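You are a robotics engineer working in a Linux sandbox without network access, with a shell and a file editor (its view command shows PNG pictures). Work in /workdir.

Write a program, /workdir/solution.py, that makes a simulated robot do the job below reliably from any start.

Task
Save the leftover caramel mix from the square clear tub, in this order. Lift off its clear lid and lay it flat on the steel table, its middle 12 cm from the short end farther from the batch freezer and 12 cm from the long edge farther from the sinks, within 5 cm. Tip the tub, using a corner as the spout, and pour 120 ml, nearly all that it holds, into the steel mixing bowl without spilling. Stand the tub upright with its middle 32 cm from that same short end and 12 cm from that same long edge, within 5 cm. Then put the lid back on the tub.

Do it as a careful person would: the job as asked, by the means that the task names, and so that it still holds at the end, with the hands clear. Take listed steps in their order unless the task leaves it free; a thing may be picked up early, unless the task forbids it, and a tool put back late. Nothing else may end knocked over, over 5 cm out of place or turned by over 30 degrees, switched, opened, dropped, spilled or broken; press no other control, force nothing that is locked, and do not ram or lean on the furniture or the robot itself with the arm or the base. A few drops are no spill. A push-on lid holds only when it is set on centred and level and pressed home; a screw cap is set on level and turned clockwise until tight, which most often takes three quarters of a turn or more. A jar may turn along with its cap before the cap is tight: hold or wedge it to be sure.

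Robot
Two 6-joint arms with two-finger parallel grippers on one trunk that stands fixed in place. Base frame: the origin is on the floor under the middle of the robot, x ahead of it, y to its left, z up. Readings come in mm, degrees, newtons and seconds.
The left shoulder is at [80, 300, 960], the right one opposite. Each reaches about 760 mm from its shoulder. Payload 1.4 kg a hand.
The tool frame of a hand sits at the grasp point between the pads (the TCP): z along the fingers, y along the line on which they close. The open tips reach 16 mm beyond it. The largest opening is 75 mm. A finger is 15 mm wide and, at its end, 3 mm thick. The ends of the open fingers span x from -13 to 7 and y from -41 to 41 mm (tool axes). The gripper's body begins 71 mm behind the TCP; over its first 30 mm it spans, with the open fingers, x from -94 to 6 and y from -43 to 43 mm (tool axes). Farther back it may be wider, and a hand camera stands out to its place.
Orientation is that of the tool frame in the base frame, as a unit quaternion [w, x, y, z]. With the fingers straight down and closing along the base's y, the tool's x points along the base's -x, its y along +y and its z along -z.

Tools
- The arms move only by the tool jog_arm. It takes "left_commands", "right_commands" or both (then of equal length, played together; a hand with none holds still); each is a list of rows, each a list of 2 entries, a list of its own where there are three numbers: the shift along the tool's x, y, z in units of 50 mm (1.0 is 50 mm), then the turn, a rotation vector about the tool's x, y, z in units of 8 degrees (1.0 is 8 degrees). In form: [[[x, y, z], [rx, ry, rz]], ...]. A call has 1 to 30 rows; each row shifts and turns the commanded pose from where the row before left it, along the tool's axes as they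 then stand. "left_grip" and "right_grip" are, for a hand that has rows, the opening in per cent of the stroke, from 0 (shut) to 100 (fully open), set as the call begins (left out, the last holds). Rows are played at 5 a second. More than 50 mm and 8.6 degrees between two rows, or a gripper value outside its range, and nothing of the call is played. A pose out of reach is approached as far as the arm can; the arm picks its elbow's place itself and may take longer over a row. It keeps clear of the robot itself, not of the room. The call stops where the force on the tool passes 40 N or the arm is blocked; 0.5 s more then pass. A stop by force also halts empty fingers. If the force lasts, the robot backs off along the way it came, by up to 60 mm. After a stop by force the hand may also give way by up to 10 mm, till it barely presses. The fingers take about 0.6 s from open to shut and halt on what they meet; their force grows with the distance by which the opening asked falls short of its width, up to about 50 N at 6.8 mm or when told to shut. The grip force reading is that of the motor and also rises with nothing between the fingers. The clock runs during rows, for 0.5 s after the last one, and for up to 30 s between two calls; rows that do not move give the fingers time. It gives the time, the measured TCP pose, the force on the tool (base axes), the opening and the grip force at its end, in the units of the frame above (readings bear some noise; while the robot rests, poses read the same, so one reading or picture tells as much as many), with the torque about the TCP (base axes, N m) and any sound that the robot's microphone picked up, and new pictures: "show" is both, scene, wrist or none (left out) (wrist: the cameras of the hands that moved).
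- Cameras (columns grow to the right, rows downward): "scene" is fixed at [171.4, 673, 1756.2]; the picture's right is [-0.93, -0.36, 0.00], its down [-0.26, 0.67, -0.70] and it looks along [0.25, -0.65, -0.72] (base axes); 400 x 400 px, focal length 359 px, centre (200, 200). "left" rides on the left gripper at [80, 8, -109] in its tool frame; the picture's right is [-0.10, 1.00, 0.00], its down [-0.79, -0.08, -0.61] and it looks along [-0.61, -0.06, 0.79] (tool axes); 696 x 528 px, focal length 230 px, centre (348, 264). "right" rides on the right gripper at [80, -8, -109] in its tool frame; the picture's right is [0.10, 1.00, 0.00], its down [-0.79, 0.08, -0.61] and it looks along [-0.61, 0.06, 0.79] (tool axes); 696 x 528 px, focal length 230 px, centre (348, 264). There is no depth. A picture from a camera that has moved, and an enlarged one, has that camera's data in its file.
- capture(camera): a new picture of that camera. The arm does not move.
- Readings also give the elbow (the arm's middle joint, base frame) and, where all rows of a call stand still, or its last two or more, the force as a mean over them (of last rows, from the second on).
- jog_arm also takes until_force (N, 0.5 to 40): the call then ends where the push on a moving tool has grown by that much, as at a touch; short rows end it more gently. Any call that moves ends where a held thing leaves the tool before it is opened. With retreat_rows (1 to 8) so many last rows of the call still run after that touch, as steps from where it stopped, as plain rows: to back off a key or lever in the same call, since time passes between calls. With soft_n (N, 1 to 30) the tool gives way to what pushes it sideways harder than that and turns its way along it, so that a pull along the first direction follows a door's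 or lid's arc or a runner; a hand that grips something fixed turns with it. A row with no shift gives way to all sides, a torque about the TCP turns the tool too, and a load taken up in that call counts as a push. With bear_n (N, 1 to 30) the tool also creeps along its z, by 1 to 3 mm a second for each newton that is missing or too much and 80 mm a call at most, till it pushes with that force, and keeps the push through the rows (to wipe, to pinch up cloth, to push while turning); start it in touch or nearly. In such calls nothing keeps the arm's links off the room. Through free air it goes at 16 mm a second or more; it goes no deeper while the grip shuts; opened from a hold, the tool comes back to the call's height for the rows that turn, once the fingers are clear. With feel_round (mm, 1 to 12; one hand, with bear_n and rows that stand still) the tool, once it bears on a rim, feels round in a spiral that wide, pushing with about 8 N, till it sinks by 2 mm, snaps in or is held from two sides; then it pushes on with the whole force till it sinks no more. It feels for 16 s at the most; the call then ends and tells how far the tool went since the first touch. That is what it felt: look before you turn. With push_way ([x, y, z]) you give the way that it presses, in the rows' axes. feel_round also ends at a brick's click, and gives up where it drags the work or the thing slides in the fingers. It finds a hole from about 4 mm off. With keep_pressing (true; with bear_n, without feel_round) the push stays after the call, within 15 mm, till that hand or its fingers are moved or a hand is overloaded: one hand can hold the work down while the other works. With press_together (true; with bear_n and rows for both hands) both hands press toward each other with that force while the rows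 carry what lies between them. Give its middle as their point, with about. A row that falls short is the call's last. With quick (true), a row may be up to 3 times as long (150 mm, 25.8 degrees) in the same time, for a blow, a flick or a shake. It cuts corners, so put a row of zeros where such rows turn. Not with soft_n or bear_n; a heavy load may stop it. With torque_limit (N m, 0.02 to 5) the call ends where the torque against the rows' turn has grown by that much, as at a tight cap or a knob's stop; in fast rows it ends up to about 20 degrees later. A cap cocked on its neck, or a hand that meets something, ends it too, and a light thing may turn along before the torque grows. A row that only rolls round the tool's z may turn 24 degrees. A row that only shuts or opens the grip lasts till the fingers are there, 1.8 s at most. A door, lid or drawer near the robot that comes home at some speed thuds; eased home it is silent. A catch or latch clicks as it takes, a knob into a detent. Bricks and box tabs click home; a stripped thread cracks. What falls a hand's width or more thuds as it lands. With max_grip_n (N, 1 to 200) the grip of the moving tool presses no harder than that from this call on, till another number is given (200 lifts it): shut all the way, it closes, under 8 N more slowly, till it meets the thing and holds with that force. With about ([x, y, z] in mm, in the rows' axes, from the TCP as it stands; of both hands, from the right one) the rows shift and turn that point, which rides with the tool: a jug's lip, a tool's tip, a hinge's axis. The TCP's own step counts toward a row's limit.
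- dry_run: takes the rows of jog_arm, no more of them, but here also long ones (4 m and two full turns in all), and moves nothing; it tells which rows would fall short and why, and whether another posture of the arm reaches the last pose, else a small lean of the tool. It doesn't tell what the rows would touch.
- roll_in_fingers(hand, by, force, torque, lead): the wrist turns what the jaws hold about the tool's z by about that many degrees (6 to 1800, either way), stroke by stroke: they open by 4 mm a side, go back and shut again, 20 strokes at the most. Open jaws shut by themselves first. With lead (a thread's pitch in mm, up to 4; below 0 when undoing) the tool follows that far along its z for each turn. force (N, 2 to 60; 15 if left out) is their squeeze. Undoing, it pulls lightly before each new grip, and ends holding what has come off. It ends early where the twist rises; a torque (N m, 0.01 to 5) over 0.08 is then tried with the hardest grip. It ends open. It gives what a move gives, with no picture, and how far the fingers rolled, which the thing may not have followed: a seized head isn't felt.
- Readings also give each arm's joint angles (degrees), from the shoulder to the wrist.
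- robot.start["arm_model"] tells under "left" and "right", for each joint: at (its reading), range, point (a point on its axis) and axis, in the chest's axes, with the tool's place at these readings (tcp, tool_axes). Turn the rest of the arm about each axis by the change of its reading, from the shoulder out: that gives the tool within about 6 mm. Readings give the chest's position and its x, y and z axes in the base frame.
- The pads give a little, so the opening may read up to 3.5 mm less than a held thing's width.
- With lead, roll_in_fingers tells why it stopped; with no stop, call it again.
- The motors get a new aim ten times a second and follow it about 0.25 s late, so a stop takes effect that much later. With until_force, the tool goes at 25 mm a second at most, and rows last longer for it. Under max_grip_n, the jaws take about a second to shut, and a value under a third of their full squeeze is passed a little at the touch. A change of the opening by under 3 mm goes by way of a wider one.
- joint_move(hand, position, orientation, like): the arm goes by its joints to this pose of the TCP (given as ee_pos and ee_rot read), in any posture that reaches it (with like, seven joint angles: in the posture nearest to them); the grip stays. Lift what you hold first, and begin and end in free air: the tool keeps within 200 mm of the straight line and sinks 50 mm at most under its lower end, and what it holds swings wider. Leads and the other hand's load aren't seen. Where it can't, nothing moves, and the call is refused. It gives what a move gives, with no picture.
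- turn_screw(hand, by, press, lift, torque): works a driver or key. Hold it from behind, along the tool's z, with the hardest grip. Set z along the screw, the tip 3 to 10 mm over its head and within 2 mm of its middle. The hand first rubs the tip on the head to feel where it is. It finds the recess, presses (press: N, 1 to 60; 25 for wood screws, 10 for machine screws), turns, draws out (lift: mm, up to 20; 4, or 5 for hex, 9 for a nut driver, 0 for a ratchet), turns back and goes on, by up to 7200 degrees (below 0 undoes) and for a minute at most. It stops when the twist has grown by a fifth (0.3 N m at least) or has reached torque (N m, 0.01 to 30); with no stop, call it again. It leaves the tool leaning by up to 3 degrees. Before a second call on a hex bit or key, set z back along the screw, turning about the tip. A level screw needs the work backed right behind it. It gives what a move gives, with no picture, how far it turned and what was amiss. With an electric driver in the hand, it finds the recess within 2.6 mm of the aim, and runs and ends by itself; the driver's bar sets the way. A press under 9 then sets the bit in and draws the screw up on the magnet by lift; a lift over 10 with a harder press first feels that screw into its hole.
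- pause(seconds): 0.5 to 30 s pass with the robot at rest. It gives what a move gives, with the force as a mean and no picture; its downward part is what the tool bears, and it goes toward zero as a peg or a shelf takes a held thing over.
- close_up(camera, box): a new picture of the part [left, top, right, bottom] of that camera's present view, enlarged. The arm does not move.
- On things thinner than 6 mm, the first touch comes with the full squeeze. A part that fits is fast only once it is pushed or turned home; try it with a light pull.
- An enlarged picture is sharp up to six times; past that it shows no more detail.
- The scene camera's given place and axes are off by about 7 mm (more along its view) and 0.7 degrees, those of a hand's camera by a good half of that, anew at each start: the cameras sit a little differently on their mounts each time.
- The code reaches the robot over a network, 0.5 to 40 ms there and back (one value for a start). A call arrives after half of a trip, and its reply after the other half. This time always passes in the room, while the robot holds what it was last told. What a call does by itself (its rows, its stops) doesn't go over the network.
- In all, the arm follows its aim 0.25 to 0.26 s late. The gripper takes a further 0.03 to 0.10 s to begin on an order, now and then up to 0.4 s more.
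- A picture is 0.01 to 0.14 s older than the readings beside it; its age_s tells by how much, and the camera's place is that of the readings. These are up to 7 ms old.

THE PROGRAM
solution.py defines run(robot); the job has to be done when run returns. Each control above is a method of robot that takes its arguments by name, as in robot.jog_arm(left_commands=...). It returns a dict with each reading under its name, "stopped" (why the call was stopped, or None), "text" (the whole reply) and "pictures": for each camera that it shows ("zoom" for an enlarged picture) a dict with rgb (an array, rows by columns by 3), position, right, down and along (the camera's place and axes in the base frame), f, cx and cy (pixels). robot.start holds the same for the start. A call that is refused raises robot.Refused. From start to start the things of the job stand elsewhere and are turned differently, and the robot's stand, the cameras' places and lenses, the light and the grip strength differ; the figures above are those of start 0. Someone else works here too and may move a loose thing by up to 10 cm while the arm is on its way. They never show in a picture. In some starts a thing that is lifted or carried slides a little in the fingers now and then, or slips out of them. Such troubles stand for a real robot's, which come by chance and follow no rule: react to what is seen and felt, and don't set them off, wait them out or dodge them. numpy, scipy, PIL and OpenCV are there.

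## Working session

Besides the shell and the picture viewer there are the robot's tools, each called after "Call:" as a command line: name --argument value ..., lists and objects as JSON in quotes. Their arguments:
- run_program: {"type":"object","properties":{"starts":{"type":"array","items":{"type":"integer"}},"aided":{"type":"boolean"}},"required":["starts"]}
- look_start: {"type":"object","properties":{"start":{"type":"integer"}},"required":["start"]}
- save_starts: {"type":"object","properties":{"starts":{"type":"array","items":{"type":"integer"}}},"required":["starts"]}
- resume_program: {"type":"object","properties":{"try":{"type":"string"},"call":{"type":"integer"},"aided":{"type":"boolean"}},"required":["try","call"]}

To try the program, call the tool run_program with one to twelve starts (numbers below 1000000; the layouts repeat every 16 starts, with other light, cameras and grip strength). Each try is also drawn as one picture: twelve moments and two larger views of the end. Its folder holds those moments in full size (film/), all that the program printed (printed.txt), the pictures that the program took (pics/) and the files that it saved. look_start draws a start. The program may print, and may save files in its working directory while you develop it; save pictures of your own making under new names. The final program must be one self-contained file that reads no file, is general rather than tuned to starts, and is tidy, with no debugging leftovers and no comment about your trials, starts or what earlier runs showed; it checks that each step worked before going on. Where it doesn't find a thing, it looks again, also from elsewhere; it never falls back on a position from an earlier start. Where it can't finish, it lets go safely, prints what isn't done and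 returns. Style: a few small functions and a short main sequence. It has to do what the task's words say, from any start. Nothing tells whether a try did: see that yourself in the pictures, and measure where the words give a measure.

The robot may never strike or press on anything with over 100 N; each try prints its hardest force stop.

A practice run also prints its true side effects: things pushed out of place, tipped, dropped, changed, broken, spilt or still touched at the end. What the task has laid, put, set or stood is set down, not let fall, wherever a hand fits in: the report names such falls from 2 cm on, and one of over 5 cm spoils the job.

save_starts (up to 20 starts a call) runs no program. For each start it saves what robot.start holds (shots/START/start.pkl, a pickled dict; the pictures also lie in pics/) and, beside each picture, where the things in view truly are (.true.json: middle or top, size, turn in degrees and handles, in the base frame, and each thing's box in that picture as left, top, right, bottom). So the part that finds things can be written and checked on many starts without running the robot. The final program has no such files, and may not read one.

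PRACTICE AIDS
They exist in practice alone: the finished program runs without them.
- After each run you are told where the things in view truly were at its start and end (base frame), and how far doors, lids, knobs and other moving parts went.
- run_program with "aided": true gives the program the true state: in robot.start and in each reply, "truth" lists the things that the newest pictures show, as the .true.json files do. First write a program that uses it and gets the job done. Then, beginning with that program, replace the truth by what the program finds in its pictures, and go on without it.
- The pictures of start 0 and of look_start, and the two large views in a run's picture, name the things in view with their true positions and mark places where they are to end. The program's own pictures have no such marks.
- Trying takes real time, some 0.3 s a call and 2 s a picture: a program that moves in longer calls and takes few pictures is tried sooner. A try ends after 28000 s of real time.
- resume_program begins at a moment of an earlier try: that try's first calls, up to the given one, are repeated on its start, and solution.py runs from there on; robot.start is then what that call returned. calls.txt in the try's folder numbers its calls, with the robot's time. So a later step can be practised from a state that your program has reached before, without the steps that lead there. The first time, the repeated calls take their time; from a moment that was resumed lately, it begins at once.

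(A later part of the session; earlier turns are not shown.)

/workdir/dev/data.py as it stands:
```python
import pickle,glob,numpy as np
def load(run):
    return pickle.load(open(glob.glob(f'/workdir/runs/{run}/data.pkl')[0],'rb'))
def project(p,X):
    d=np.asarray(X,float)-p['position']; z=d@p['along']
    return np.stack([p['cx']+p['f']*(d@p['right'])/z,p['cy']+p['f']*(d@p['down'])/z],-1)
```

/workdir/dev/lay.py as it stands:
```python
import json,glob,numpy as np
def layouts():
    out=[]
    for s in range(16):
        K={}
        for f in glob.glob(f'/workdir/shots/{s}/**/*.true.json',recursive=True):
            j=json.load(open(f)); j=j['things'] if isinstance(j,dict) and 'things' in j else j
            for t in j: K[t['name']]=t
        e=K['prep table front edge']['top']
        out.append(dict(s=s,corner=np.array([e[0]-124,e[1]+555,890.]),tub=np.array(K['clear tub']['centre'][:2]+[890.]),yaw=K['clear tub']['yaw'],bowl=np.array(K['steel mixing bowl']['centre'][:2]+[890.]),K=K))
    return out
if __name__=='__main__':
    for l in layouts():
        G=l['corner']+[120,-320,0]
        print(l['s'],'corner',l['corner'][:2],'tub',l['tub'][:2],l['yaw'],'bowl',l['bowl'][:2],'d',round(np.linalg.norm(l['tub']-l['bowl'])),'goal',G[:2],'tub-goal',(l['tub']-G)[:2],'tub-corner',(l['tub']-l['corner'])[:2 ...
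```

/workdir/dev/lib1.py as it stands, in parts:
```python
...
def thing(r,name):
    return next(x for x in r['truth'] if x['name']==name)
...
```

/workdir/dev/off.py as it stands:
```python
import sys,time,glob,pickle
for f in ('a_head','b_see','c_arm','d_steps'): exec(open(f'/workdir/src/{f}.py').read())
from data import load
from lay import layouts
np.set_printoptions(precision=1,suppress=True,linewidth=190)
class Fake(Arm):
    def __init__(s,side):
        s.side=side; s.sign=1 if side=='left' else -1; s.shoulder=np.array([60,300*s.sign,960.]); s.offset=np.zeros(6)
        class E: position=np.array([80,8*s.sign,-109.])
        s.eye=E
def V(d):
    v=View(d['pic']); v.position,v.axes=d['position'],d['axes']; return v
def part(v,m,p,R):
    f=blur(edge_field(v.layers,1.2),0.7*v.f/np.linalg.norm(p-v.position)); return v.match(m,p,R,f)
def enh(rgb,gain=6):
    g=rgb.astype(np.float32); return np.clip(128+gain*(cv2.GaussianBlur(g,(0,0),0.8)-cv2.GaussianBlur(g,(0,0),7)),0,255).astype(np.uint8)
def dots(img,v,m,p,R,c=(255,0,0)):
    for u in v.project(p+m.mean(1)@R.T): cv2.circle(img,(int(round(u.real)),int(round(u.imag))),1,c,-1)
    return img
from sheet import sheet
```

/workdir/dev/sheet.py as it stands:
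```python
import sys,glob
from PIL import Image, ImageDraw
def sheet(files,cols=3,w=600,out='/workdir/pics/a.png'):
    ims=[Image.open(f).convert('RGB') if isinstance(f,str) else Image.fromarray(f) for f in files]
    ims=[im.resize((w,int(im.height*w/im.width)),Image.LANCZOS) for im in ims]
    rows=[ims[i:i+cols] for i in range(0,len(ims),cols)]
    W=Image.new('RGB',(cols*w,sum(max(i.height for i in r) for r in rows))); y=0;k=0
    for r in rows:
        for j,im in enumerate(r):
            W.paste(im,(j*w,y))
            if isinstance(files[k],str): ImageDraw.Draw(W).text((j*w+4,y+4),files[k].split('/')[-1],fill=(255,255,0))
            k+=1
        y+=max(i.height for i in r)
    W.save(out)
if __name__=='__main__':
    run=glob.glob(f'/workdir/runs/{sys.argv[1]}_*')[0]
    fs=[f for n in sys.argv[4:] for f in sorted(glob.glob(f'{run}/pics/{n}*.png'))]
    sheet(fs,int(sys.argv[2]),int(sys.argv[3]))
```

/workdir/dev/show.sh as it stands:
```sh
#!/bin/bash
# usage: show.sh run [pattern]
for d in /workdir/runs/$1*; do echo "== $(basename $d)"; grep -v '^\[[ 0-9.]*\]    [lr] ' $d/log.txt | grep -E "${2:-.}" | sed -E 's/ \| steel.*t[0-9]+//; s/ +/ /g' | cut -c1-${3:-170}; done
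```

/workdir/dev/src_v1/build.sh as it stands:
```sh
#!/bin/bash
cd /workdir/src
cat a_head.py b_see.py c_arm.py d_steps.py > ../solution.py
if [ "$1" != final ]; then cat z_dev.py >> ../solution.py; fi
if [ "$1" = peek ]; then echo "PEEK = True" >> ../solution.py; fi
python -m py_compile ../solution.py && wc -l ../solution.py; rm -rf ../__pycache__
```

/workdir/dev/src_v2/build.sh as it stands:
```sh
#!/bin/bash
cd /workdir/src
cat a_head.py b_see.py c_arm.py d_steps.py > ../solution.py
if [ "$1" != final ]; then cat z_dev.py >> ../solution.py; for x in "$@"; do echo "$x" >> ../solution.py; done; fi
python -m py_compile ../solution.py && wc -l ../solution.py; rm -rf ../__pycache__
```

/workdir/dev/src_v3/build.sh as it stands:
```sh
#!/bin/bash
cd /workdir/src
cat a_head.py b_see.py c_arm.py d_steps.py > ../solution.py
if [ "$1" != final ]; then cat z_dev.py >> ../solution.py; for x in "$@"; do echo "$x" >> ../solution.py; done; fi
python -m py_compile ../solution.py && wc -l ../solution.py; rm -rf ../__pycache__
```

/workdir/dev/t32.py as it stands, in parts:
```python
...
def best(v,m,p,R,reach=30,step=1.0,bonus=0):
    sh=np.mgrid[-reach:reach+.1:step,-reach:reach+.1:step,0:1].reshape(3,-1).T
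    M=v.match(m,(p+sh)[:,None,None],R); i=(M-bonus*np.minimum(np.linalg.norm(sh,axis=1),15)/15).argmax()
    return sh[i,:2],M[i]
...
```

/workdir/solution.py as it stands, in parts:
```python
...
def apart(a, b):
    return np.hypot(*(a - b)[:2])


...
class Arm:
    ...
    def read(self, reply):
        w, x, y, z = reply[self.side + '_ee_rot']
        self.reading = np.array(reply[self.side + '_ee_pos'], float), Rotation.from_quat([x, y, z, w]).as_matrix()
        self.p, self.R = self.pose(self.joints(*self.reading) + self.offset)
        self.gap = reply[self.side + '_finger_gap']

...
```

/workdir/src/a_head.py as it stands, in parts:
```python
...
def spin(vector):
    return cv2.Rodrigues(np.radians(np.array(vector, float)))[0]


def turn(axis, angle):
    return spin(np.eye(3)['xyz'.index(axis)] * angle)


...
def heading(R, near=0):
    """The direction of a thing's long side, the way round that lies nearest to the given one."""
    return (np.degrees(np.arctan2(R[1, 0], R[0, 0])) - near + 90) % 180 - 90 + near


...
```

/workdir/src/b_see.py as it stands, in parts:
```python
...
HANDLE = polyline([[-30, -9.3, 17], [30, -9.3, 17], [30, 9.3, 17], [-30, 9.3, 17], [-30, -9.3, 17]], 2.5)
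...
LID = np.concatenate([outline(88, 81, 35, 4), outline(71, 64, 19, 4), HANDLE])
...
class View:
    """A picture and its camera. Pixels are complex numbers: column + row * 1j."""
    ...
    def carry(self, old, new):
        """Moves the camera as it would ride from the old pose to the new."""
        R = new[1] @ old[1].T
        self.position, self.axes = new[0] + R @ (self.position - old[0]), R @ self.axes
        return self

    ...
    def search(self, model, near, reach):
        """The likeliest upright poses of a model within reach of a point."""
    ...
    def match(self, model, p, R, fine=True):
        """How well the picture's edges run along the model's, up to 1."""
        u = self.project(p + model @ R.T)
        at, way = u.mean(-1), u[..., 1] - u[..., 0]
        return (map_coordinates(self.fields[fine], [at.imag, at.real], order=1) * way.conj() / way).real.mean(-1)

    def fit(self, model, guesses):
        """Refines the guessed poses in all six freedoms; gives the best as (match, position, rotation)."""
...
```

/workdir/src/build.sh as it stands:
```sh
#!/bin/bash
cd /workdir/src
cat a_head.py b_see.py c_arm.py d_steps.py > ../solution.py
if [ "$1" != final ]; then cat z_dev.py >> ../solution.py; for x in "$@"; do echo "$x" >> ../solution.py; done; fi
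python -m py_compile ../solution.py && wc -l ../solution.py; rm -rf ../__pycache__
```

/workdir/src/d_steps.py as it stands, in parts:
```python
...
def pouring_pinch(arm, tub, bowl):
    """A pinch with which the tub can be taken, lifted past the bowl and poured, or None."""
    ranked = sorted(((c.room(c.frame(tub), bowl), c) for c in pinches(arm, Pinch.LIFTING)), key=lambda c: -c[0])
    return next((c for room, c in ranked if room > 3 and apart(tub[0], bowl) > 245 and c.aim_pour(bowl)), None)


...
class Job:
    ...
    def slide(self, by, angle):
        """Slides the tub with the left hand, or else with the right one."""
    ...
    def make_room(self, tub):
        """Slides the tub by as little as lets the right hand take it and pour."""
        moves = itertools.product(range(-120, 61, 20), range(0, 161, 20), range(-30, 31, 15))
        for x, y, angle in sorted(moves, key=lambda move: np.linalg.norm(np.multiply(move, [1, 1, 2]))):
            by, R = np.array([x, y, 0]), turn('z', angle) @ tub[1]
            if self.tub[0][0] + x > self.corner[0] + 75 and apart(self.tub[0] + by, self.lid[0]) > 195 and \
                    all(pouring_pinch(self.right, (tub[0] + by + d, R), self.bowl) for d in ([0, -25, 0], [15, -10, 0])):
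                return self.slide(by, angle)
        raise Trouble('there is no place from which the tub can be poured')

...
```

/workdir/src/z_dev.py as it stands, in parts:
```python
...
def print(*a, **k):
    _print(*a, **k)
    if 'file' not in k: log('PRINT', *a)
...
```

```bash
cd /workdir/src && sed -n 809,812p ../solution.py && python - <<'E'
s=open('d_steps.py').read()
old=s[s.index("            if self.tub[0][0] + x > self.corner[0] + 75"):s.index("                return self.slide(by, angle)")]
new='''            free = self.tub[0][0] + x > self.corner[0] + 75 and apart(self.tub[0] + by, self.lid[0]) > 195
            if free and all(pouring_pinch(self.right, (tub[0] + by + margin, R), self.bowl)
                            for margin in ([0, -25, 0], [15, -10, 0])):
'''
s=s.replace(old,new); open('d_steps.py','w').write(s)
E
./build.sh final; awk 'length>120' ../solution.py; md5sum ../solution.py; cp ../solution.py ../dev/final_a.py
```

```text
            by, R = np.array([x, y, 0]), turn('z', angle) @ tub[1]
            if self.tub[0][0] + x > self.corner[0] + 75 and apart(self.tub[0] + by, self.lid[0]) > 195 and \
                    all(pouring_pinch(self.right, (tub[0] + by + d, R), self.bowl) for d in ([0, -25, 0], [15, -10, 0])):
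                return self.slide(by, angle)
909 ../solution.py
3e1e86eea4c85483d251420ce94abd26  ../solution.py
```

Call:
run_program --starts '[208,209,210,211,212,213,214,215,216,217,218,219]'

```text
start 208: the program ran to its end; ended at 295 s after 215 calls; force stops 0; side effects: none; picture: runs/026_start208/film.png
truly, at the start (base frame, mm): pan lid middle [514.0, 12.0, 996.0], turned -8.0 degrees; prep table front edge top [504.0, -135.0, 890.0], turned -90.0 degrees; clear tub middle [514.0, 12.0, 940.0], turned -9.0 degrees; steel mixing bowl middle [530.0, -240.0, 952.0], turned -90.0 degrees; ice cream scoop middle [675.0, 260.0, 903.0], turned -86.0 degrees
truly, at the end (base frame, mm): pan lid middle [556.0, 340.0, 899.0], turned -1.0 degrees; prep table front edge top [504.0, -135.0, 890.0], turned -90.0 degrees; clear tub middle [503.0, 95.0, 940.0], turned -19.0 degrees; steel mixing bowl middle [530.0, -240.0, 952.0], turned -90.0 degrees
truly, parts that move: kitchen scale tare button slides from 0 (shut) to 2 (open) mm: -0 at the start, -0 to -0 on the way, -0 at the end
Trouble: the left hand missed its hold
Trouble: a thing is no longer where it was seen
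Trouble: a thing is no longer where it was seen
Trouble: a thing is no longer where it was seen
Trouble: a thing is no longer where it was seen
Trouble: a thing is no longer where it was seen
Not done: put the lid back on the tub

start 209: the program ran to its end; ended at 189 s after 135 calls; force stops 0; side effects: none; picture: runs/026_start209/film.png
truly, at the start (base frame, mm): pan lid middle [594.0, 71.0, 996.0], turned -178.0 degrees; prep table front edge top [654.0, -85.0, 890.0], turned -90.0 degrees; clear tub middle [594.0, 71.0, 940.0], turned -178.0 degrees; steel mixing bowl middle [639.0, -260.0, 952.0], turned -83.0 degrees; ice cream scoop middle [825.0, 310.0, 903.0], turned -86.0 degrees
truly, at the end (base frame, mm): pan lid middle [625.0, 141.0, 996.0], turned 169.0 degrees; prep table front edge top [654.0, -85.0, 890.0], turned -90.0 degrees; clear tub middle [624.0, 141.0, 940.0], turned 169.0 degrees; steel mixing bowl middle [639.0, -260.0, 952.0], turned -83.0 degrees
Done.

start 210: the program ran to its end; ended at 220 s after 164 calls; force stops 0; side effects: none; picture: runs/026_start210/film.png
truly, at the start (base frame, mm): pan lid middle [509.0, -10.0, 996.0], turned -178.0 degrees; prep table front edge top [504.0, -135.0, 890.0], turned -90.0 degrees; clear tub middle [509.0, -10.0, 940.0], turned -178.0 degrees; steel mixing bowl middle [530.0, -240.0, 952.0], turned -90.0 degrees; ice cream scoop middle [675.0, 260.0, 903.0], turned -86.0 degrees
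truly, at the end (base frame, mm): pan lid middle [500.0, 116.0, 996.0], turned 162.0 degrees; prep table front edge top [504.0, -135.0, 890.0], turned -90.0 degrees; clear tub middle [501.0, 117.0, 940.0], turned 162.0 degrees; steel mixing bowl middle [530.0, -240.0, 952.0], turned -90.0 degrees
truly, parts that move: kitchen scale tare button slides from 0 (shut) to 2 (open) mm: -0 at the start, -0 to -0 on the way, -0 at the end
Done.

start 211: the program ran to its end; ended at 203 s after 147 calls; force stops 0; side effects: none; picture: runs/026_start211/film.png
truly, at the start (base frame, mm): pan lid middle [560.0, 54.0, 996.0], turned 175.0 degrees; prep table front edge top [454.0, -135.0, 890.0], turned -90.0 degrees; clear tub middle [560.0, 54.0, 940.0], turned 175.0 degrees; steel mixing bowl middle [440.0, -279.0, 952.0], turned -89.0 degrees; ice cream scoop middle [625.0, 260.0, 903.0], turned -86.0 degrees
truly, at the end (base frame, mm): pan lid middle [476.0, 102.0, 996.0], turned 155.0 degrees; prep table front edge top [454.0, -135.0, 890.0], turned -90.0 degrees; clear tub middle [475.0, 103.0, 940.0], turned 155.0 degrees; steel mixing bowl middle [440.0, -279.0, 952.0], turned -89.0 degrees
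truly, parts that move: kitchen scale tare button slides from 0 (shut) to 2 (open) mm: -0 at the start, -0 to -0 on the way, -0 at the end
Done.

start 212: the program ran to its end; ended at 270 s after 203 calls; force stops 0; side effects: none; picture: runs/026_start212/film.png
truly, at the start (base frame, mm): pan lid middle [589.0, -56.0, 996.0], turned -10.0 degrees; prep table front edge top [604.0, -135.0, 890.0], turned -90.0 degrees; clear tub middle [589.0, -56.0, 940.0], turned -10.0 degrees; steel mixing bowl middle [586.0, -355.0, 952.0], turned 5.0 degrees; ice cream scoop middle [775.0, 260.0, 903.0], turned -86.0 degrees
truly, at the end (base frame, mm): pan lid middle [602.0, 105.0, 996.0], turned -21.0 degrees; prep table front edge top [604.0, -135.0, 890.0], turned -90.0 degrees; clear tub middle [603.0, 106.0, 940.0], turned -21.0 degrees; steel mixing bowl middle [586.0, -355.0, 952.0], turned 5.0 degrees
truly, parts that move: kitchen scale tare button slides from 0 (shut) to 2 (open) mm: -0 at the start, -0 to -0 on the way, -0 at the end
Done.

start 213: the program ran to its end; ended at 274 s after 206 calls; force stops 0; side effects: none; picture: runs/026_start213/film.png
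truly, at the start (base frame, mm): pan lid middle [558.0, 53.0, 996.0], turned 4.0 degrees; prep table front edge top [454.0, -135.0, 890.0], turned -90.0 degrees; clear tub middle [558.0, 53.0, 940.0], turned 4.0 degrees; steel mixing bowl middle [439.0, -251.0, 952.0], turned -7.0 degrees; ice cream scoop middle [625.0, 260.0, 903.0], turned -86.0 degrees
truly, at the end (base frame, mm): pan lid middle [475.0, 71.0, 996.0], turned -28.0 degrees; prep table front edge top [454.0, -135.0, 890.0], turned -90.0 degrees; clear tub middle [474.0, 72.0, 940.0], turned -28.0 degrees; steel mixing bowl middle [439.0, -251.0, 952.0], turned -7.0 degrees
truly, parts that move: kitchen scale tare button slides from 0 (shut) to 2 (open) mm: -0 at the start, -0 to -0 on the way, -0 at the end
Done.

start 214: the program ran to its end; ended at 181 s after 139 calls; force stops 0; side effects: none; picture: runs/026_start214/film.png
truly, at the start (base frame, mm): pan lid middle [430.0, -33.0, 996.0], turned 172.0 degrees; prep table front edge top [454.0, -185.0, 890.0], turned -90.0 degrees; clear tub middle [430.0, -33.0, 940.0], turned 172.0 degrees; steel mixing bowl middle [442.0, -298.0, 952.0], turned -91.0 degrees; ice cream scoop middle [625.0, 210.0, 903.0], turned -86.0 degrees
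truly, at the end (base frame, mm): pan lid middle [453.0, 49.0, 996.0], turned 160.0 degrees; prep table front edge top [454.0, -185.0, 890.0], turned -90.0 degrees; clear tub middle [451.0, 49.0, 940.0], turned 160.0 degrees; steel mixing bowl middle [442.0, -298.0, 952.0], turned -92.0 degrees
truly, parts that move: kitchen scale tare button slides from 0 (shut) to 2 (open) mm: -0 at the start, -0 to -0 on the way, -0 at the end
Done.

start 215: the program ran to its end; ended at 189 s after 141 calls; force stops 0; side effects: none; picture: runs/026_start215/film.png
truly, at the start (base frame, mm): pan lid middle [452.0, 83.0, 996.0], turned 173.0 degrees; prep table front edge top [504.0, -85.0, 890.0], turned -90.0 degrees; clear tub middle [452.0, 83.0, 940.0], turned 173.0 degrees; steel mixing bowl middle [485.0, -267.0, 952.0], turned 95.0 degrees; ice cream scoop middle [675.0, 310.0, 903.0], turned -86.0 degrees
truly, at the end (base frame, mm): pan lid middle [503.0, 154.0, 996.0], turned 160.0 degrees; prep table front edge top [504.0, -85.0, 890.0], turned -90.0 degrees; clear tub middle [502.0, 156.0, 940.0], turned 160.0 degrees; steel mixing bowl middle [485.0, -267.0, 952.0], turned 95.0 degrees
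truly, parts that move: kitchen scale tare button slides from 0 (shut) to 2 (open) mm: -0 at the start, -0 to -0 on the way, -0 at the end
Done.

start 216: the program ran to its end; ended at 216 s after 141 calls; force stops 0; side effects: none; picture: runs/026_start216/film.png
truly, at the start (base frame, mm): pan lid middle [614.0, 4.0, 996.0], turned 91.0 degrees; prep table front edge top [604.0, -135.0, 890.0], turned -90.0 degrees; clear tub middle [614.0, 4.0, 940.0], turned 91.0 degrees; steel mixing bowl middle [595.0, -320.0, 952.0], turned -87.0 degrees; ice cream scoop middle [775.0, 260.0, 903.0], turned -86.0 degrees
truly, at the end (base frame, mm): pan lid middle [615.0, 296.0, 899.0], turned 179.0 degrees; prep table front edge top [604.0, -135.0, 890.0], turned -90.0 degrees; clear tub middle [621.0, -3.0, 940.0], turned 128.0 degrees; steel mixing bowl middle [595.0, -320.0, 952.0], turned -87.0 degrees
Trouble: the tub is out of reach
Trouble: the tub is out of reach
Trouble: the tub is out of reach
Trouble: the tub is out of reach
Trouble: the tub is out of reach
Trouble: the tub is out of reach
Not done: pour the caramel into the bowl; stand the tub at its place; put the lid back on the tub

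start 217: the program ran to its end; ended at 306 s after 216 calls; force stops 0; side effects: none; picture: runs/026_start217/film.png
truly, at the start (base frame, mm): pan lid middle [555.0, -7.0, 996.0], turned -174.0 degrees; prep table front edge top [504.0, -135.0, 890.0], turned -90.0 degrees; clear tub middle [555.0, -7.0, 940.0], turned -174.0 degrees; steel mixing bowl middle [495.0, -253.0, 952.0], turned 179.0 degrees; ice cream scoop middle [675.0, 260.0, 903.0], turned -86.0 degrees
truly, at the end (base frame, mm): pan lid middle [505.0, 99.0, 996.0], turned 154.0 degrees; prep table front edge top [504.0, -135.0, 890.0], turned -90.0 degrees; clear tub middle [504.0, 100.0, 940.0], turned 154.0 degrees; steel mixing bowl middle [495.0, -253.0, 952.0], turned 179.0 degrees
truly, parts that move: kitchen scale tare button slides from 0 (shut) to 2 (open) mm: -0 at the start, -0 to -0 on the way, -0 at the end
Trouble: the right arm stopped: stopped in row 4 (right hand): the held thing left the tool; the commanded pose is now the measured one
Done.

start 218: the program ran to its end; ended at 187 s after 142 calls; force stops 0; side effects: none; picture: runs/026_start218/film.png
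truly, at the start (base frame, mm): pan lid middle [470.0, 3.0, 996.0], turned 1.0 degrees; clear tub middle [470.0, 3.0, 940.0], turned 1.0 degrees; steel mixing bowl middle [490.0, -293.0, 952.0], turned 173.0 degrees; ice cream scoop middle [675.0, 260.0, 903.0], turned -86.0 degrees
truly, at the end (base frame, mm): pan lid middle [507.0, 102.0, 996.0], turned -24.0 degrees; prep table front edge top [504.0, -135.0, 890.0], turned -90.0 degrees; clear tub middle [507.0, 103.0, 940.0], turned -23.0 degrees; steel mixing bowl middle [490.0, -293.0, 952.0], turned 173.0 degrees
truly, parts that move: kitchen scale tare button slides from 0 (shut) to 2 (open) mm: -0 at the start, -0 to -0 on the way, -0 at the end
Done.

start 219: the program ran to its end; ended at 266 s after 190 calls; force stops 0; side effects: none; picture: runs/026_start219/film.png
truly, at the start (base frame, mm): pan lid middle [458.0, 20.0, 996.0], turned 4.0 degrees; prep table front edge top [504.0, -135.0, 890.0], turned -90.0 degrees; clear tub middle [458.0, 20.0, 940.0], turned 4.0 degrees; steel mixing bowl middle [530.0, -240.0, 952.0], turned -90.0 degrees; ice cream scoop middle [675.0, 260.0, 903.0], turned -86.0 degrees
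truly, at the end (base frame, mm): pan lid middle [557.0, 338.0, 899.0], turned 1.0 degrees; prep table front edge top [504.0, -135.0, 890.0], turned -90.0 degrees; clear tub middle [498.0, 103.0, 940.0], turned -20.0 degrees; steel mixing bowl middle [530.0, -240.0, 952.0], turned -90.0 degrees
truly, parts that move: kitchen scale tare button slides from 0 (shut) to 2 (open) mm: -0 at the start, -0 to -0 on the way, -0 at the end
Trouble: the left hand missed its hold
Trouble: a thing is no longer where it was seen
Trouble: a thing is no longer where it was seen
Trouble: a thing is no longer where it was seen
Trouble: a thing is no longer where it was seen
Trouble: a thing is no longer where it was seen
Not done: put the lid back on the tub
```

```bash
cd /workdir/src && ./build.sh "PEEK = True"
```

```text
1026 ../solution.py
```

Call:
run_program --starts '[208,216,212,213,217]' --aided true

```text
start 208: the program ran to its end; ended at 217 s after 175 calls; force stops 0; side effects: none; picture: runs/027_start208/film.png
truly, at the start (base frame, mm): pan lid middle [514.0, 12.0, 996.0], turned -8.0 degrees; prep table front edge top [504.0, -135.0, 890.0], turned -90.0 degrees; clear tub middle [514.0, 12.0, 940.0], turned -9.0 degrees; steel mixing bowl middle [530.0, -240.0, 952.0], turned -90.0 degrees; ice cream scoop middle [675.0, 260.0, 903.0], turned -86.0 degrees
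truly, at the end (base frame, mm): pan lid middle [502.0, 100.0, 996.0], turned -20.0 degrees; prep table front edge top [504.0, -135.0, 890.0], turned -90.0 degrees; clear tub middle [501.0, 100.0, 940.0], turned -20.0 degrees; steel mixing bowl middle [530.0, -240.0, 952.0], turned -90.0 degrees
truly, parts that move: kitchen scale tare button slides from 0 (shut) to 2 (open) mm: -0 at the start, -0 to -0 on the way, -0 at the end
Done.

start 216: the program ran to its end; ended at 224 s after 152 calls; force stops 0; side effects: none; picture: runs/027_start216/film.png
truly, at the start (base frame, mm): pan lid middle [614.0, 4.0, 996.0], turned 91.0 degrees; prep table front edge top [604.0, -135.0, 890.0], turned -90.0 degrees; clear tub middle [614.0, 4.0, 940.0], turned 91.0 degrees; steel mixing bowl middle [595.0, -320.0, 952.0], turned -87.0 degrees; ice cream scoop middle [775.0, 260.0, 903.0], turned -86.0 degrees
truly, at the end (base frame, mm): pan lid middle [607.0, 299.0, 899.0], turned 179.0 degrees; prep table front edge top [604.0, -135.0, 890.0], turned -90.0 degrees; clear tub middle [620.0, -2.0, 940.0], turned 129.0 degrees; steel mixing bowl middle [595.0, -320.0, 952.0], turned -87.0 degrees
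Trouble: the tub is out of reach
Trouble: the tub is out of reach
Trouble: the tub is out of reach
Trouble: the tub is out of reach
Trouble: the tub is out of reach
Not done: pour the caramel into the bowl; stand the tub at its place; put the lid back on the tub

start 212: the program ran to its end; ended at 207 s after 152 calls; force stops 0; side effects: none; picture: runs/027_start212/film.png
truly, at the start (base frame, mm): pan lid middle [589.0, -56.0, 996.0], turned -10.0 degrees; prep table front edge top [604.0, -135.0, 890.0], turned -90.0 degrees; clear tub middle [589.0, -56.0, 940.0], turned -10.0 degrees; steel mixing bowl middle [586.0, -355.0, 952.0], turned 5.0 degrees; ice cream scoop middle [775.0, 260.0, 903.0], turned -86.0 degrees
truly, at the end (base frame, mm): pan lid middle [610.0, 103.0, 996.0], turned -27.0 degrees; prep table front edge top [604.0, -135.0, 890.0], turned -90.0 degrees; clear tub middle [610.0, 104.0, 940.0], turned -27.0 degrees; steel mixing bowl middle [586.0, -355.0, 952.0], turned 5.0 degrees
Done.

start 213: the program ran to its end; ended at 200 s after 152 calls; force stops 0; side effects: none; picture: runs/027_start213/film.png
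truly, at the start (base frame, mm): pan lid middle [558.0, 53.0, 996.0], turned 4.0 degrees; prep table front edge top [454.0, -135.0, 890.0], turned -90.0 degrees; clear tub middle [558.0, 53.0, 940.0], turned 4.0 degrees; steel mixing bowl middle [439.0, -251.0, 952.0], turned -7.0 degrees; ice cream scoop middle [625.0, 260.0, 903.0], turned -86.0 degrees
truly, at the end (base frame, mm): pan lid middle [469.0, 97.0, 996.0], turned -22.0 degrees; prep table front edge top [454.0, -135.0, 890.0], turned -90.0 degrees; clear tub middle [468.0, 99.0, 940.0], turned -22.0 degrees; steel mixing bowl middle [439.0, -251.0, 952.0], turned -7.0 degrees
truly, parts that move: kitchen scale tare button slides from 0 (shut) to 2 (open) mm: -0 at the start, -0 to -0 on the way, -0 at the end
Done.

start 217: the program ran to its end; ended at 251 s after 184 calls; force stops 0; side effects: none; picture: runs/027_start217/film.png
truly, at the start (base frame, mm): pan lid middle [555.0, -7.0, 996.0], turned -174.0 degrees; prep table front edge top [504.0, -135.0, 890.0], turned -90.0 degrees; clear tub middle [555.0, -7.0, 940.0], turned -174.0 degrees; steel mixing bowl middle [495.0, -253.0, 952.0], turned 179.0 degrees; ice cream scoop middle [675.0, 260.0, 903.0], turned -86.0 degrees
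truly, at the end (base frame, mm): pan lid middle [518.0, 96.0, 996.0], turned 149.0 degrees; prep table front edge top [504.0, -135.0, 890.0], turned -90.0 degrees; clear tub middle [517.0, 98.0, 940.0], turned 149.0 degrees; steel mixing bowl middle [495.0, -253.0, 952.0], turned 179.0 degrees
truly, parts that move: kitchen scale tare button slides from 0 (shut) to 2 (open) mm: -0 at the start, -0 to -0 on the way, -0 at the end
Done.
```

```bash
cd /workdir/dev && ./show.sh 027_start216 'FIT|PRINT|TRUE|PUT' 160 | head -24; grep -E ' l (take_lid|move_lid) ' ../runs/027_start216/log.txt | sed -E 's/ +/ /g' | cut -c1-140 | head -16; ls ../runs/026_start208/pics | grep png | tail -22 | paste -sd' '; ls ../runs/026_start208; head -c 600 ../runs/026_start208/calls.txt
```

```text
== 027_start216
[ 10 12.8] FIT 0 survey.first_sight BOWL 0.67 [ 608.9 -324.4 886.7] h79 err [13.9 -4.4 -2.8] yaw -13.8
[ 17 21.3] FIT 1 survey.first_sight CLOSED_TUB 0.46 [620.9 10.3 896.4] h-88 err [6.9 6.3 6.4] yaw 0.5
[ 19 25.3] FIT 2 find.spot CLOSED_TUB 0.65 [624.4 8.6 896.3] h-89 err [10.4 4.6 6.3] yaw 0.3
[ 21 27.5] FIT 3 find.spot LID 0.55 hd 0.37 [622. 9.7 992.5] h-89 err [8. 5.7 5.5] yaw -0.2
[ 23 29.8] FIT 4 take_lid.confirm LID 0.50 hd -0.04 [625.9 7.4 987. ] h-89 err [11.9 3.4 0. ] yaw -0.5
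[ 23 29.8] FIT 5 take_lid.confirm LID 0.50 hd 0.25 [622.5 13.7 993.8] h-88 err [8.5 9.7 6.8] yaw 1.2
[ 33 40.0] TRUE grasp pan l [622, -4, 996] y129 t0 | clear [622, -4, 940] y128 t0 tcp [ 629.4 5.4 1008.3]
[ 35 42.3] PUT [604.4 298.6 896.3] 0 (55,)
[ 48 55.1] TRUE let_go pan l [607, 299, 899] y179 t0 | clear [621, -2, 940] y129 t0 tcp [609. 298.9 911.6]
[ 52 60.2] FIT 6 find.spot LID 0.68 hd 0.71 [615. 298.6 894.3] h-1 err [ 8. -0.4 4.3] yaw 0.4
[ 54 62.9] FIT 7 find.spot FULL_TUB 0.66 [628.5 0.3 895.8] h-51 err [7.5 2.3 5.8] yaw 0.0
[ 58 69.2] FIT 9 find.spot BOWL 0.81 [ 596.7 -328.7 886.5] h52 err [ 1.7 -8.7 -3. ] yaw -41.0
[ 60 72.6] FIT 10 find.spot FULL_TUB 0.64 [614.4 -7.9 892.2] h-52 err [-6.6 -5.9 2.2] yaw -0.7
[ 65 81.0] FIT 12 find.spot FULL_TUB 0.65 [614.4 -7. 891.6] h-52 err [-6.6 -5. 1.6] yaw -0.9
[ 65 81.0] PRINT Trouble: the tub is out of reach
[ 69 89.0] FIT 13 find.spot FULL_TUB 0.65 [628.5 -1.5 896.7] h-51 err [7.5 0.5 6.7] yaw -0.3
[ 73 95.3] FIT 15 find.spot BOWL 0.84 [ 586.8 -327.1 894. ] h-88 err [-8.2 -7.1 4.5] yaw -1.2
[ 75 98.6] FIT 16 find.spot FULL_TUB 0.67 [614.2 -7.8 891.9] h-52 err [-6.8 -5.8 1.9] yaw -1.0
[ 80 107.0] FIT 18 find.spot FULL_TUB 0.66 [614.3 -7.6 891.2] h-52 err [-6.7 -5.6 1.2] yaw -0.5
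[ 80 107.0] PRINT Trouble: the tub is out of reach
[ 84 114.8] FIT 19 find.spot FULL_TUB 0.65 [628.4 -1.1 896.5] h-51 err [7.4 0.9 6.5] yaw -0.4
[ 88 120.9] FIT 21 find.spot BOWL 0.85 [ 586.4 -326.7 894.9] h52 err [-8.6 -6.7 5.4] yaw -41.4
[ 90 124.2] FIT 22 find.spot FULL_TUB 0.66 [614.2 -7.9 892.1] h-52 err [-6.8 -5.9 2.1] yaw -1.0
[ 22 29.8] l move_lid take_lid [ 559.5 58.9 1092.5] err [-2.9 1.8 6.4] rot [-0. -0.6 0.5] gap 70.2 room 4
[ 24 31.8] l take_lid lower [ 605.9 7.4 1067. ] err [1.9 3.1 1.9] rot [0.6 0.1 0. ] gap 70.2 room 6
[ 25 33.0] l take_lid lower [ 615.9 7.4 1051. ] err [ 1. -2.5 2.7] rot [-0.4 -0.9 -0.3] gap 70.2 room 6
[ 26 34.1] l take_lid lower [ 625.9 7.4 1039. ] err [-2.8 -1.5 0.3] rot [-0.3 0.3 -0.1] gap 70.2 room 4
[ 27 35.0] l take_lid lower [ 625.9 7.4 1027. ] err [-0.7 -1.6 -2.8] rot [-0.2 0.3 0.1] gap 70.2 room 10
[ 28 35.9] l take_lid lower [ 625.9 7.4 1015. ] err [ 0.4 -1.2 -1.5] rot [ 0.2 0.1 -0.1] gap 70.2 room 15
[ 29 36.6] l take_lid lower [ 625.9 7.4 1011. ] err [ 1.2 -0.5 -2.6] rot [ 0.1 0. -0.1] gap 70.2 room 16
[ 30 37.4] l take_lid lower [ 625.9 7.4 1007. ] err [ 4.5 -1.5 1.4] rot [-0.3 -1. 0.1] gap 70.2 room 17
[ 31 38.1] l take_lid lower [ 625.9 7.4 1003. ] err [ 5.4 -1.8 5.1] rot [-0.5 -1.6 -0. ] gap 70.2 room 19
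[ 32 40.0] l take_lid grasp [ 625.9 7.4 1003. ] err [ 3.5 -2. 5.3] rot [-0.5 -1.1 -0.5] gap 17.2 room 19
[ 34 41.4] l move_lid take_lid [ 625.9 7.4 1028. ] err [-1.6 1.1 -5.8] rot [ 0.4 1.1 -0.3] gap 17.2 room 9
[ 35 42.3] l move_lid take_lid [ 615.9 7.4 1053. ] err [ 3.8 1.9 -20.9] rot [1. 1.7 0.1] gap 17.2 room 5
176_zoom.png 177_zoom.png 178_zoom.png 180_zoom.png 183_zoom.png 185_zoom.png 193_zoom.png 195_zoom.png 197_zoom.png 200_zoom.png 207_zoom.png 210_zoom.png 212_zoom.png 214_zoom.png 222_zoom.png 224_zoom.png 226_zoom.png 228_zoom.png 236_zoom.png 238_zoom.png 241_zoom.png 243_zoom.png
calls.txt
film
film.png
pics
printed.txt
solution.py
1 1.2 s jog_arm
2 3.3 s jog_arm
3 4.4 s jog_arm
4 7.3 s jog_arm
5 9.0 s jog_arm
6 9.0 s capture
7 10.6 s jog_arm
8 10.6 s capture
9 12.9 s jog_arm
10 12.9 s capture
11 16.1 s jog_arm
12 17.9 s jog_arm
13 17.9 s capture
14 19.2 s jog_arm
15 19.2 s capture
16 21.4 s jog_arm
17 21.4 s capture
18 25.2 s jog_arm
19 25.2 s close_up
20 27.3 s jog_arm
21 27.3 s close_up
22 29.2 s jog_arm
23 29.2 s close_up
24 31.1 s jog_arm
25 32.3 s jog_arm
26 33.2 s jog_arm
27 34.1 s jog_arm
28 35.0 s jog_arm
29 35.7 s jog_arm
30 36.4 s jog_arm
31 37.1 s jog_arm
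32 37.9 s jog_arm
33 39.6 s jog_arm
34 40.9 s jog_arm
```

```bash
cd /workdir/dev && python - <<'E'
exec(open('off.py').read())
fs=[f'/workdir/runs/026_start208/pics/{n}_zoom.png' for n in (222,224,226,228,236,238,241,243)]
fs2=sorted(glob.glob('/workdir/runs/026_start219/pics/*.png'))[-4:]
sheet(fs+fs2,4,470)
E
tail -32 ../runs/026_start208/calls.txt | awk '{printf "%s:%s ", $1,$4}'; cat ../runs/026_start208/pics/243_zoom.json
```

```text
184:jog_arm 185:jog_arm 186:jog_arm 187:jog_arm 188:jog_arm 189:close_up 190:jog_arm 191:close_up 192:jog_arm 193:close_up 194:jog_arm 195:close_up 196:jog_arm 197:jog_arm 198:jog_arm 199:jog_arm 200:jog_arm 201:jog_arm 202:close_up 203:jog_arm 204:close_up 205:jog_arm 206:close_up 207:jog_arm 208:close_up 209:jog_arm 210:jog_arm 211:jog_arm 212:jog_arm 213:jog_arm 214:jog_arm 215:jog_arm {"position": [361.5, 351.7, 1018.7], "right": [0.0837, 0.9924, 0.0895], "down": [0.113, -0.0987, 0.9886], "along": [0.99, -0.0726, -0.1204], "f": 428.1, "cx": 362.0, "cy": 492.6, "age_s": 0.099}
```

View /workdir/pics/a.png

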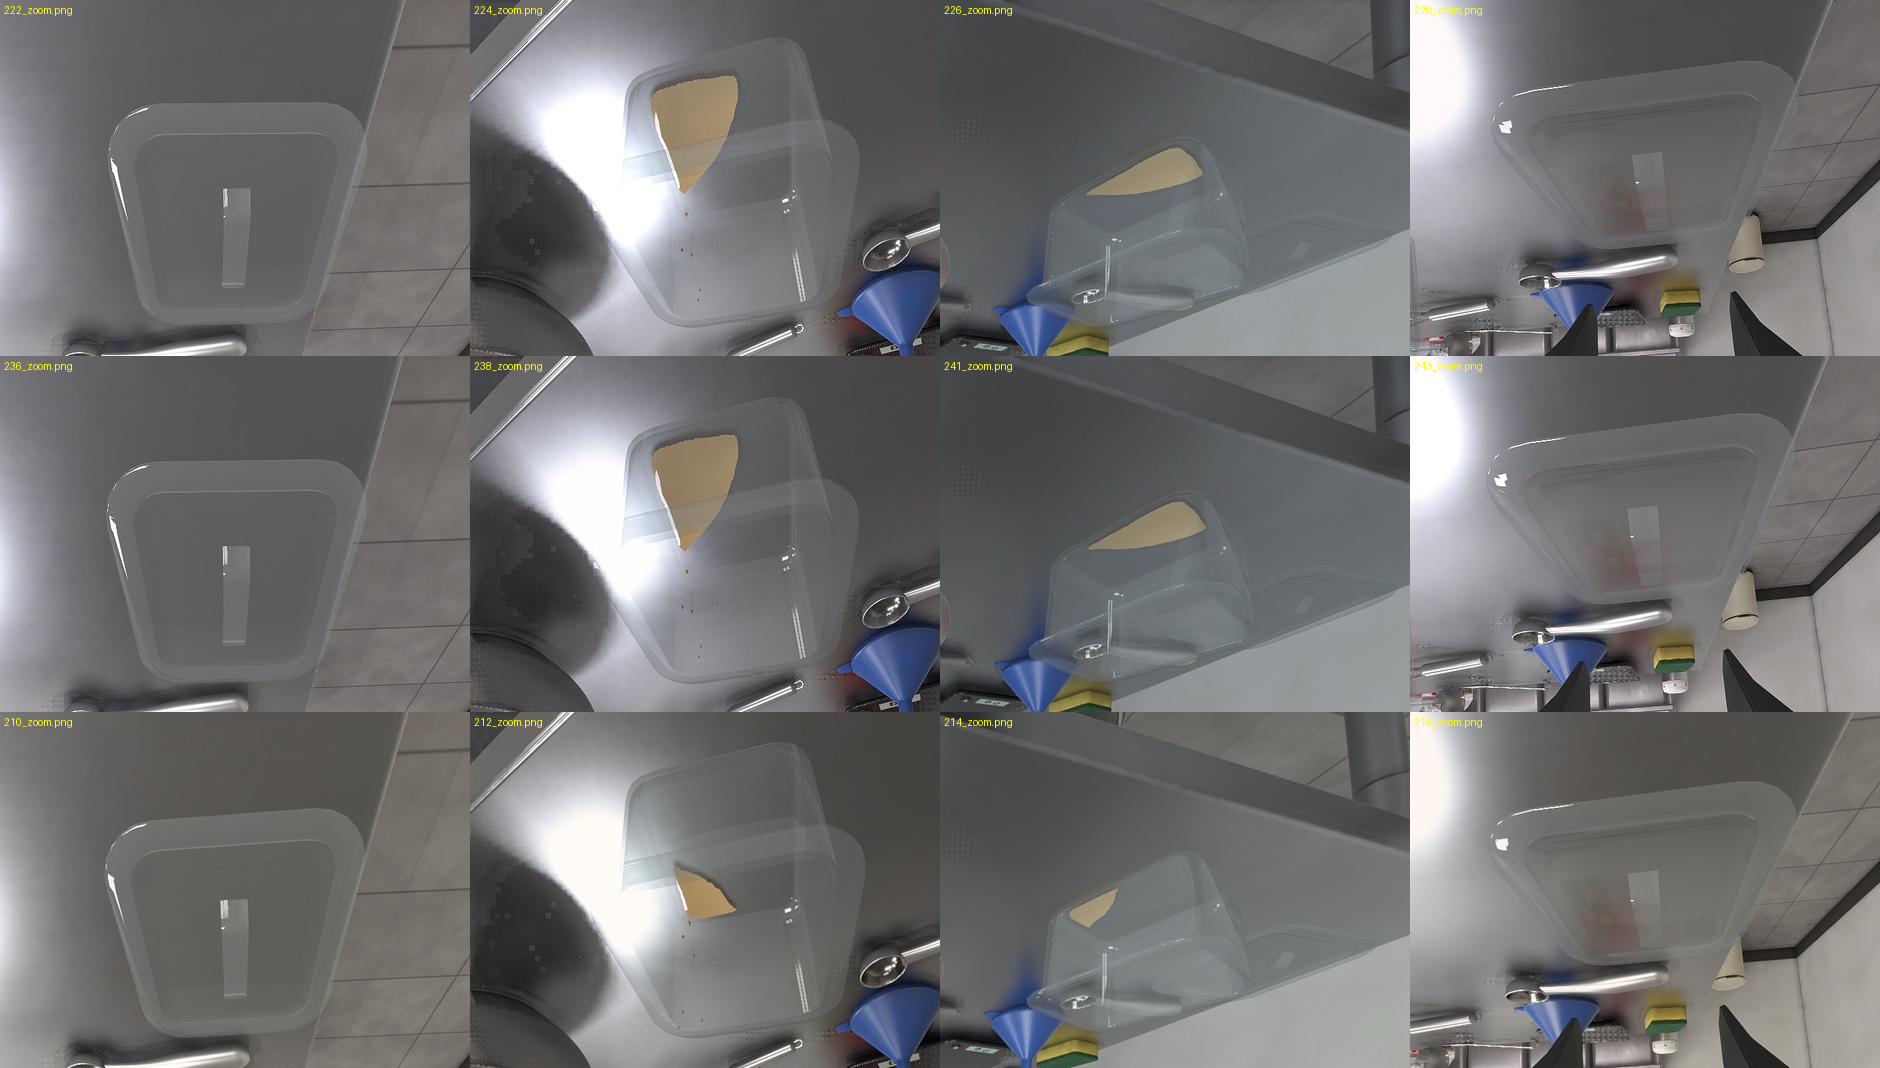

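```bash
cd /workdir/dev && cat > t40.py <<'E'
exec(open('off.py').read())
import json
from PIL import Image
def pic(run,n):
    f=f'/workdir/runs/{run}/pics/{n}_zoom'; j=json.load(open(f+'.json')); j['rgb']=np.array(Image.open(f+'.png').convert('RGB')); return j
ims=[]; CASES=[]
for run,n,true in (('026_start208',243,(556,340)),('026_start208',228,(556,340)),('026_start219',216,(557,338))):
    true=np.array([*true,890.]); best=None
    for pitch in range(-6,7,2):
      for roll in (-4,0,4):
        v=View(pic(run,n)); W=spin([roll,pitch,0]); v.axes=W@v.axes
        f=v.fit(LID,v.search(LID,true,40)[:3])
        if best is None or f[0]>best[0][0]: best=f,v
    (s,p,R),v=best; R0=turn('z',heading(R)); 
    if R[:,0]@R0[:,0]<0: R=R@turn('z',180)
    v.carry((p,R),(true,R0)); thing=(true+[2,-1,1],R0); CASES.append((v,thing))
    print(run,n,'level fit',round(s,2))
    for gs in ([thing],v.search(LID,thing[0],110)):
        m,p,R=v.fit(LID,gs); print('    ',round(m,2),'handle',round(v.match(HANDLE,p,R),2),p-true,round(heading(R)))
    ims.append(dots(v.rgb.copy(),v,LID,p,R))
pickle.dump(CASES,open('cases208.pkl','wb')); sheet(ims,3,600)
E
python t40.py
```

```text
026_start208 243 level fit 0.53
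     0.66 handle 0.86 [ 27.6 -17.5  -3.9] 49
     0.65 handle 0.89 [43.7  4.9 -5.7] -62
026_start208 228 level fit 0.49
     0.49 handle 0.55 [ 0.8 -0.2 -0.8] -1
     0.7 handle 0.87 [180.8 -88.9 -17.6] -57
026_start219 216 level fit 0.55
     0.54 handle 0.52 [-0.4  0.   0.5] 0
     0.69 handle 0.88 [173.1 -88.  -15.8] -60
```

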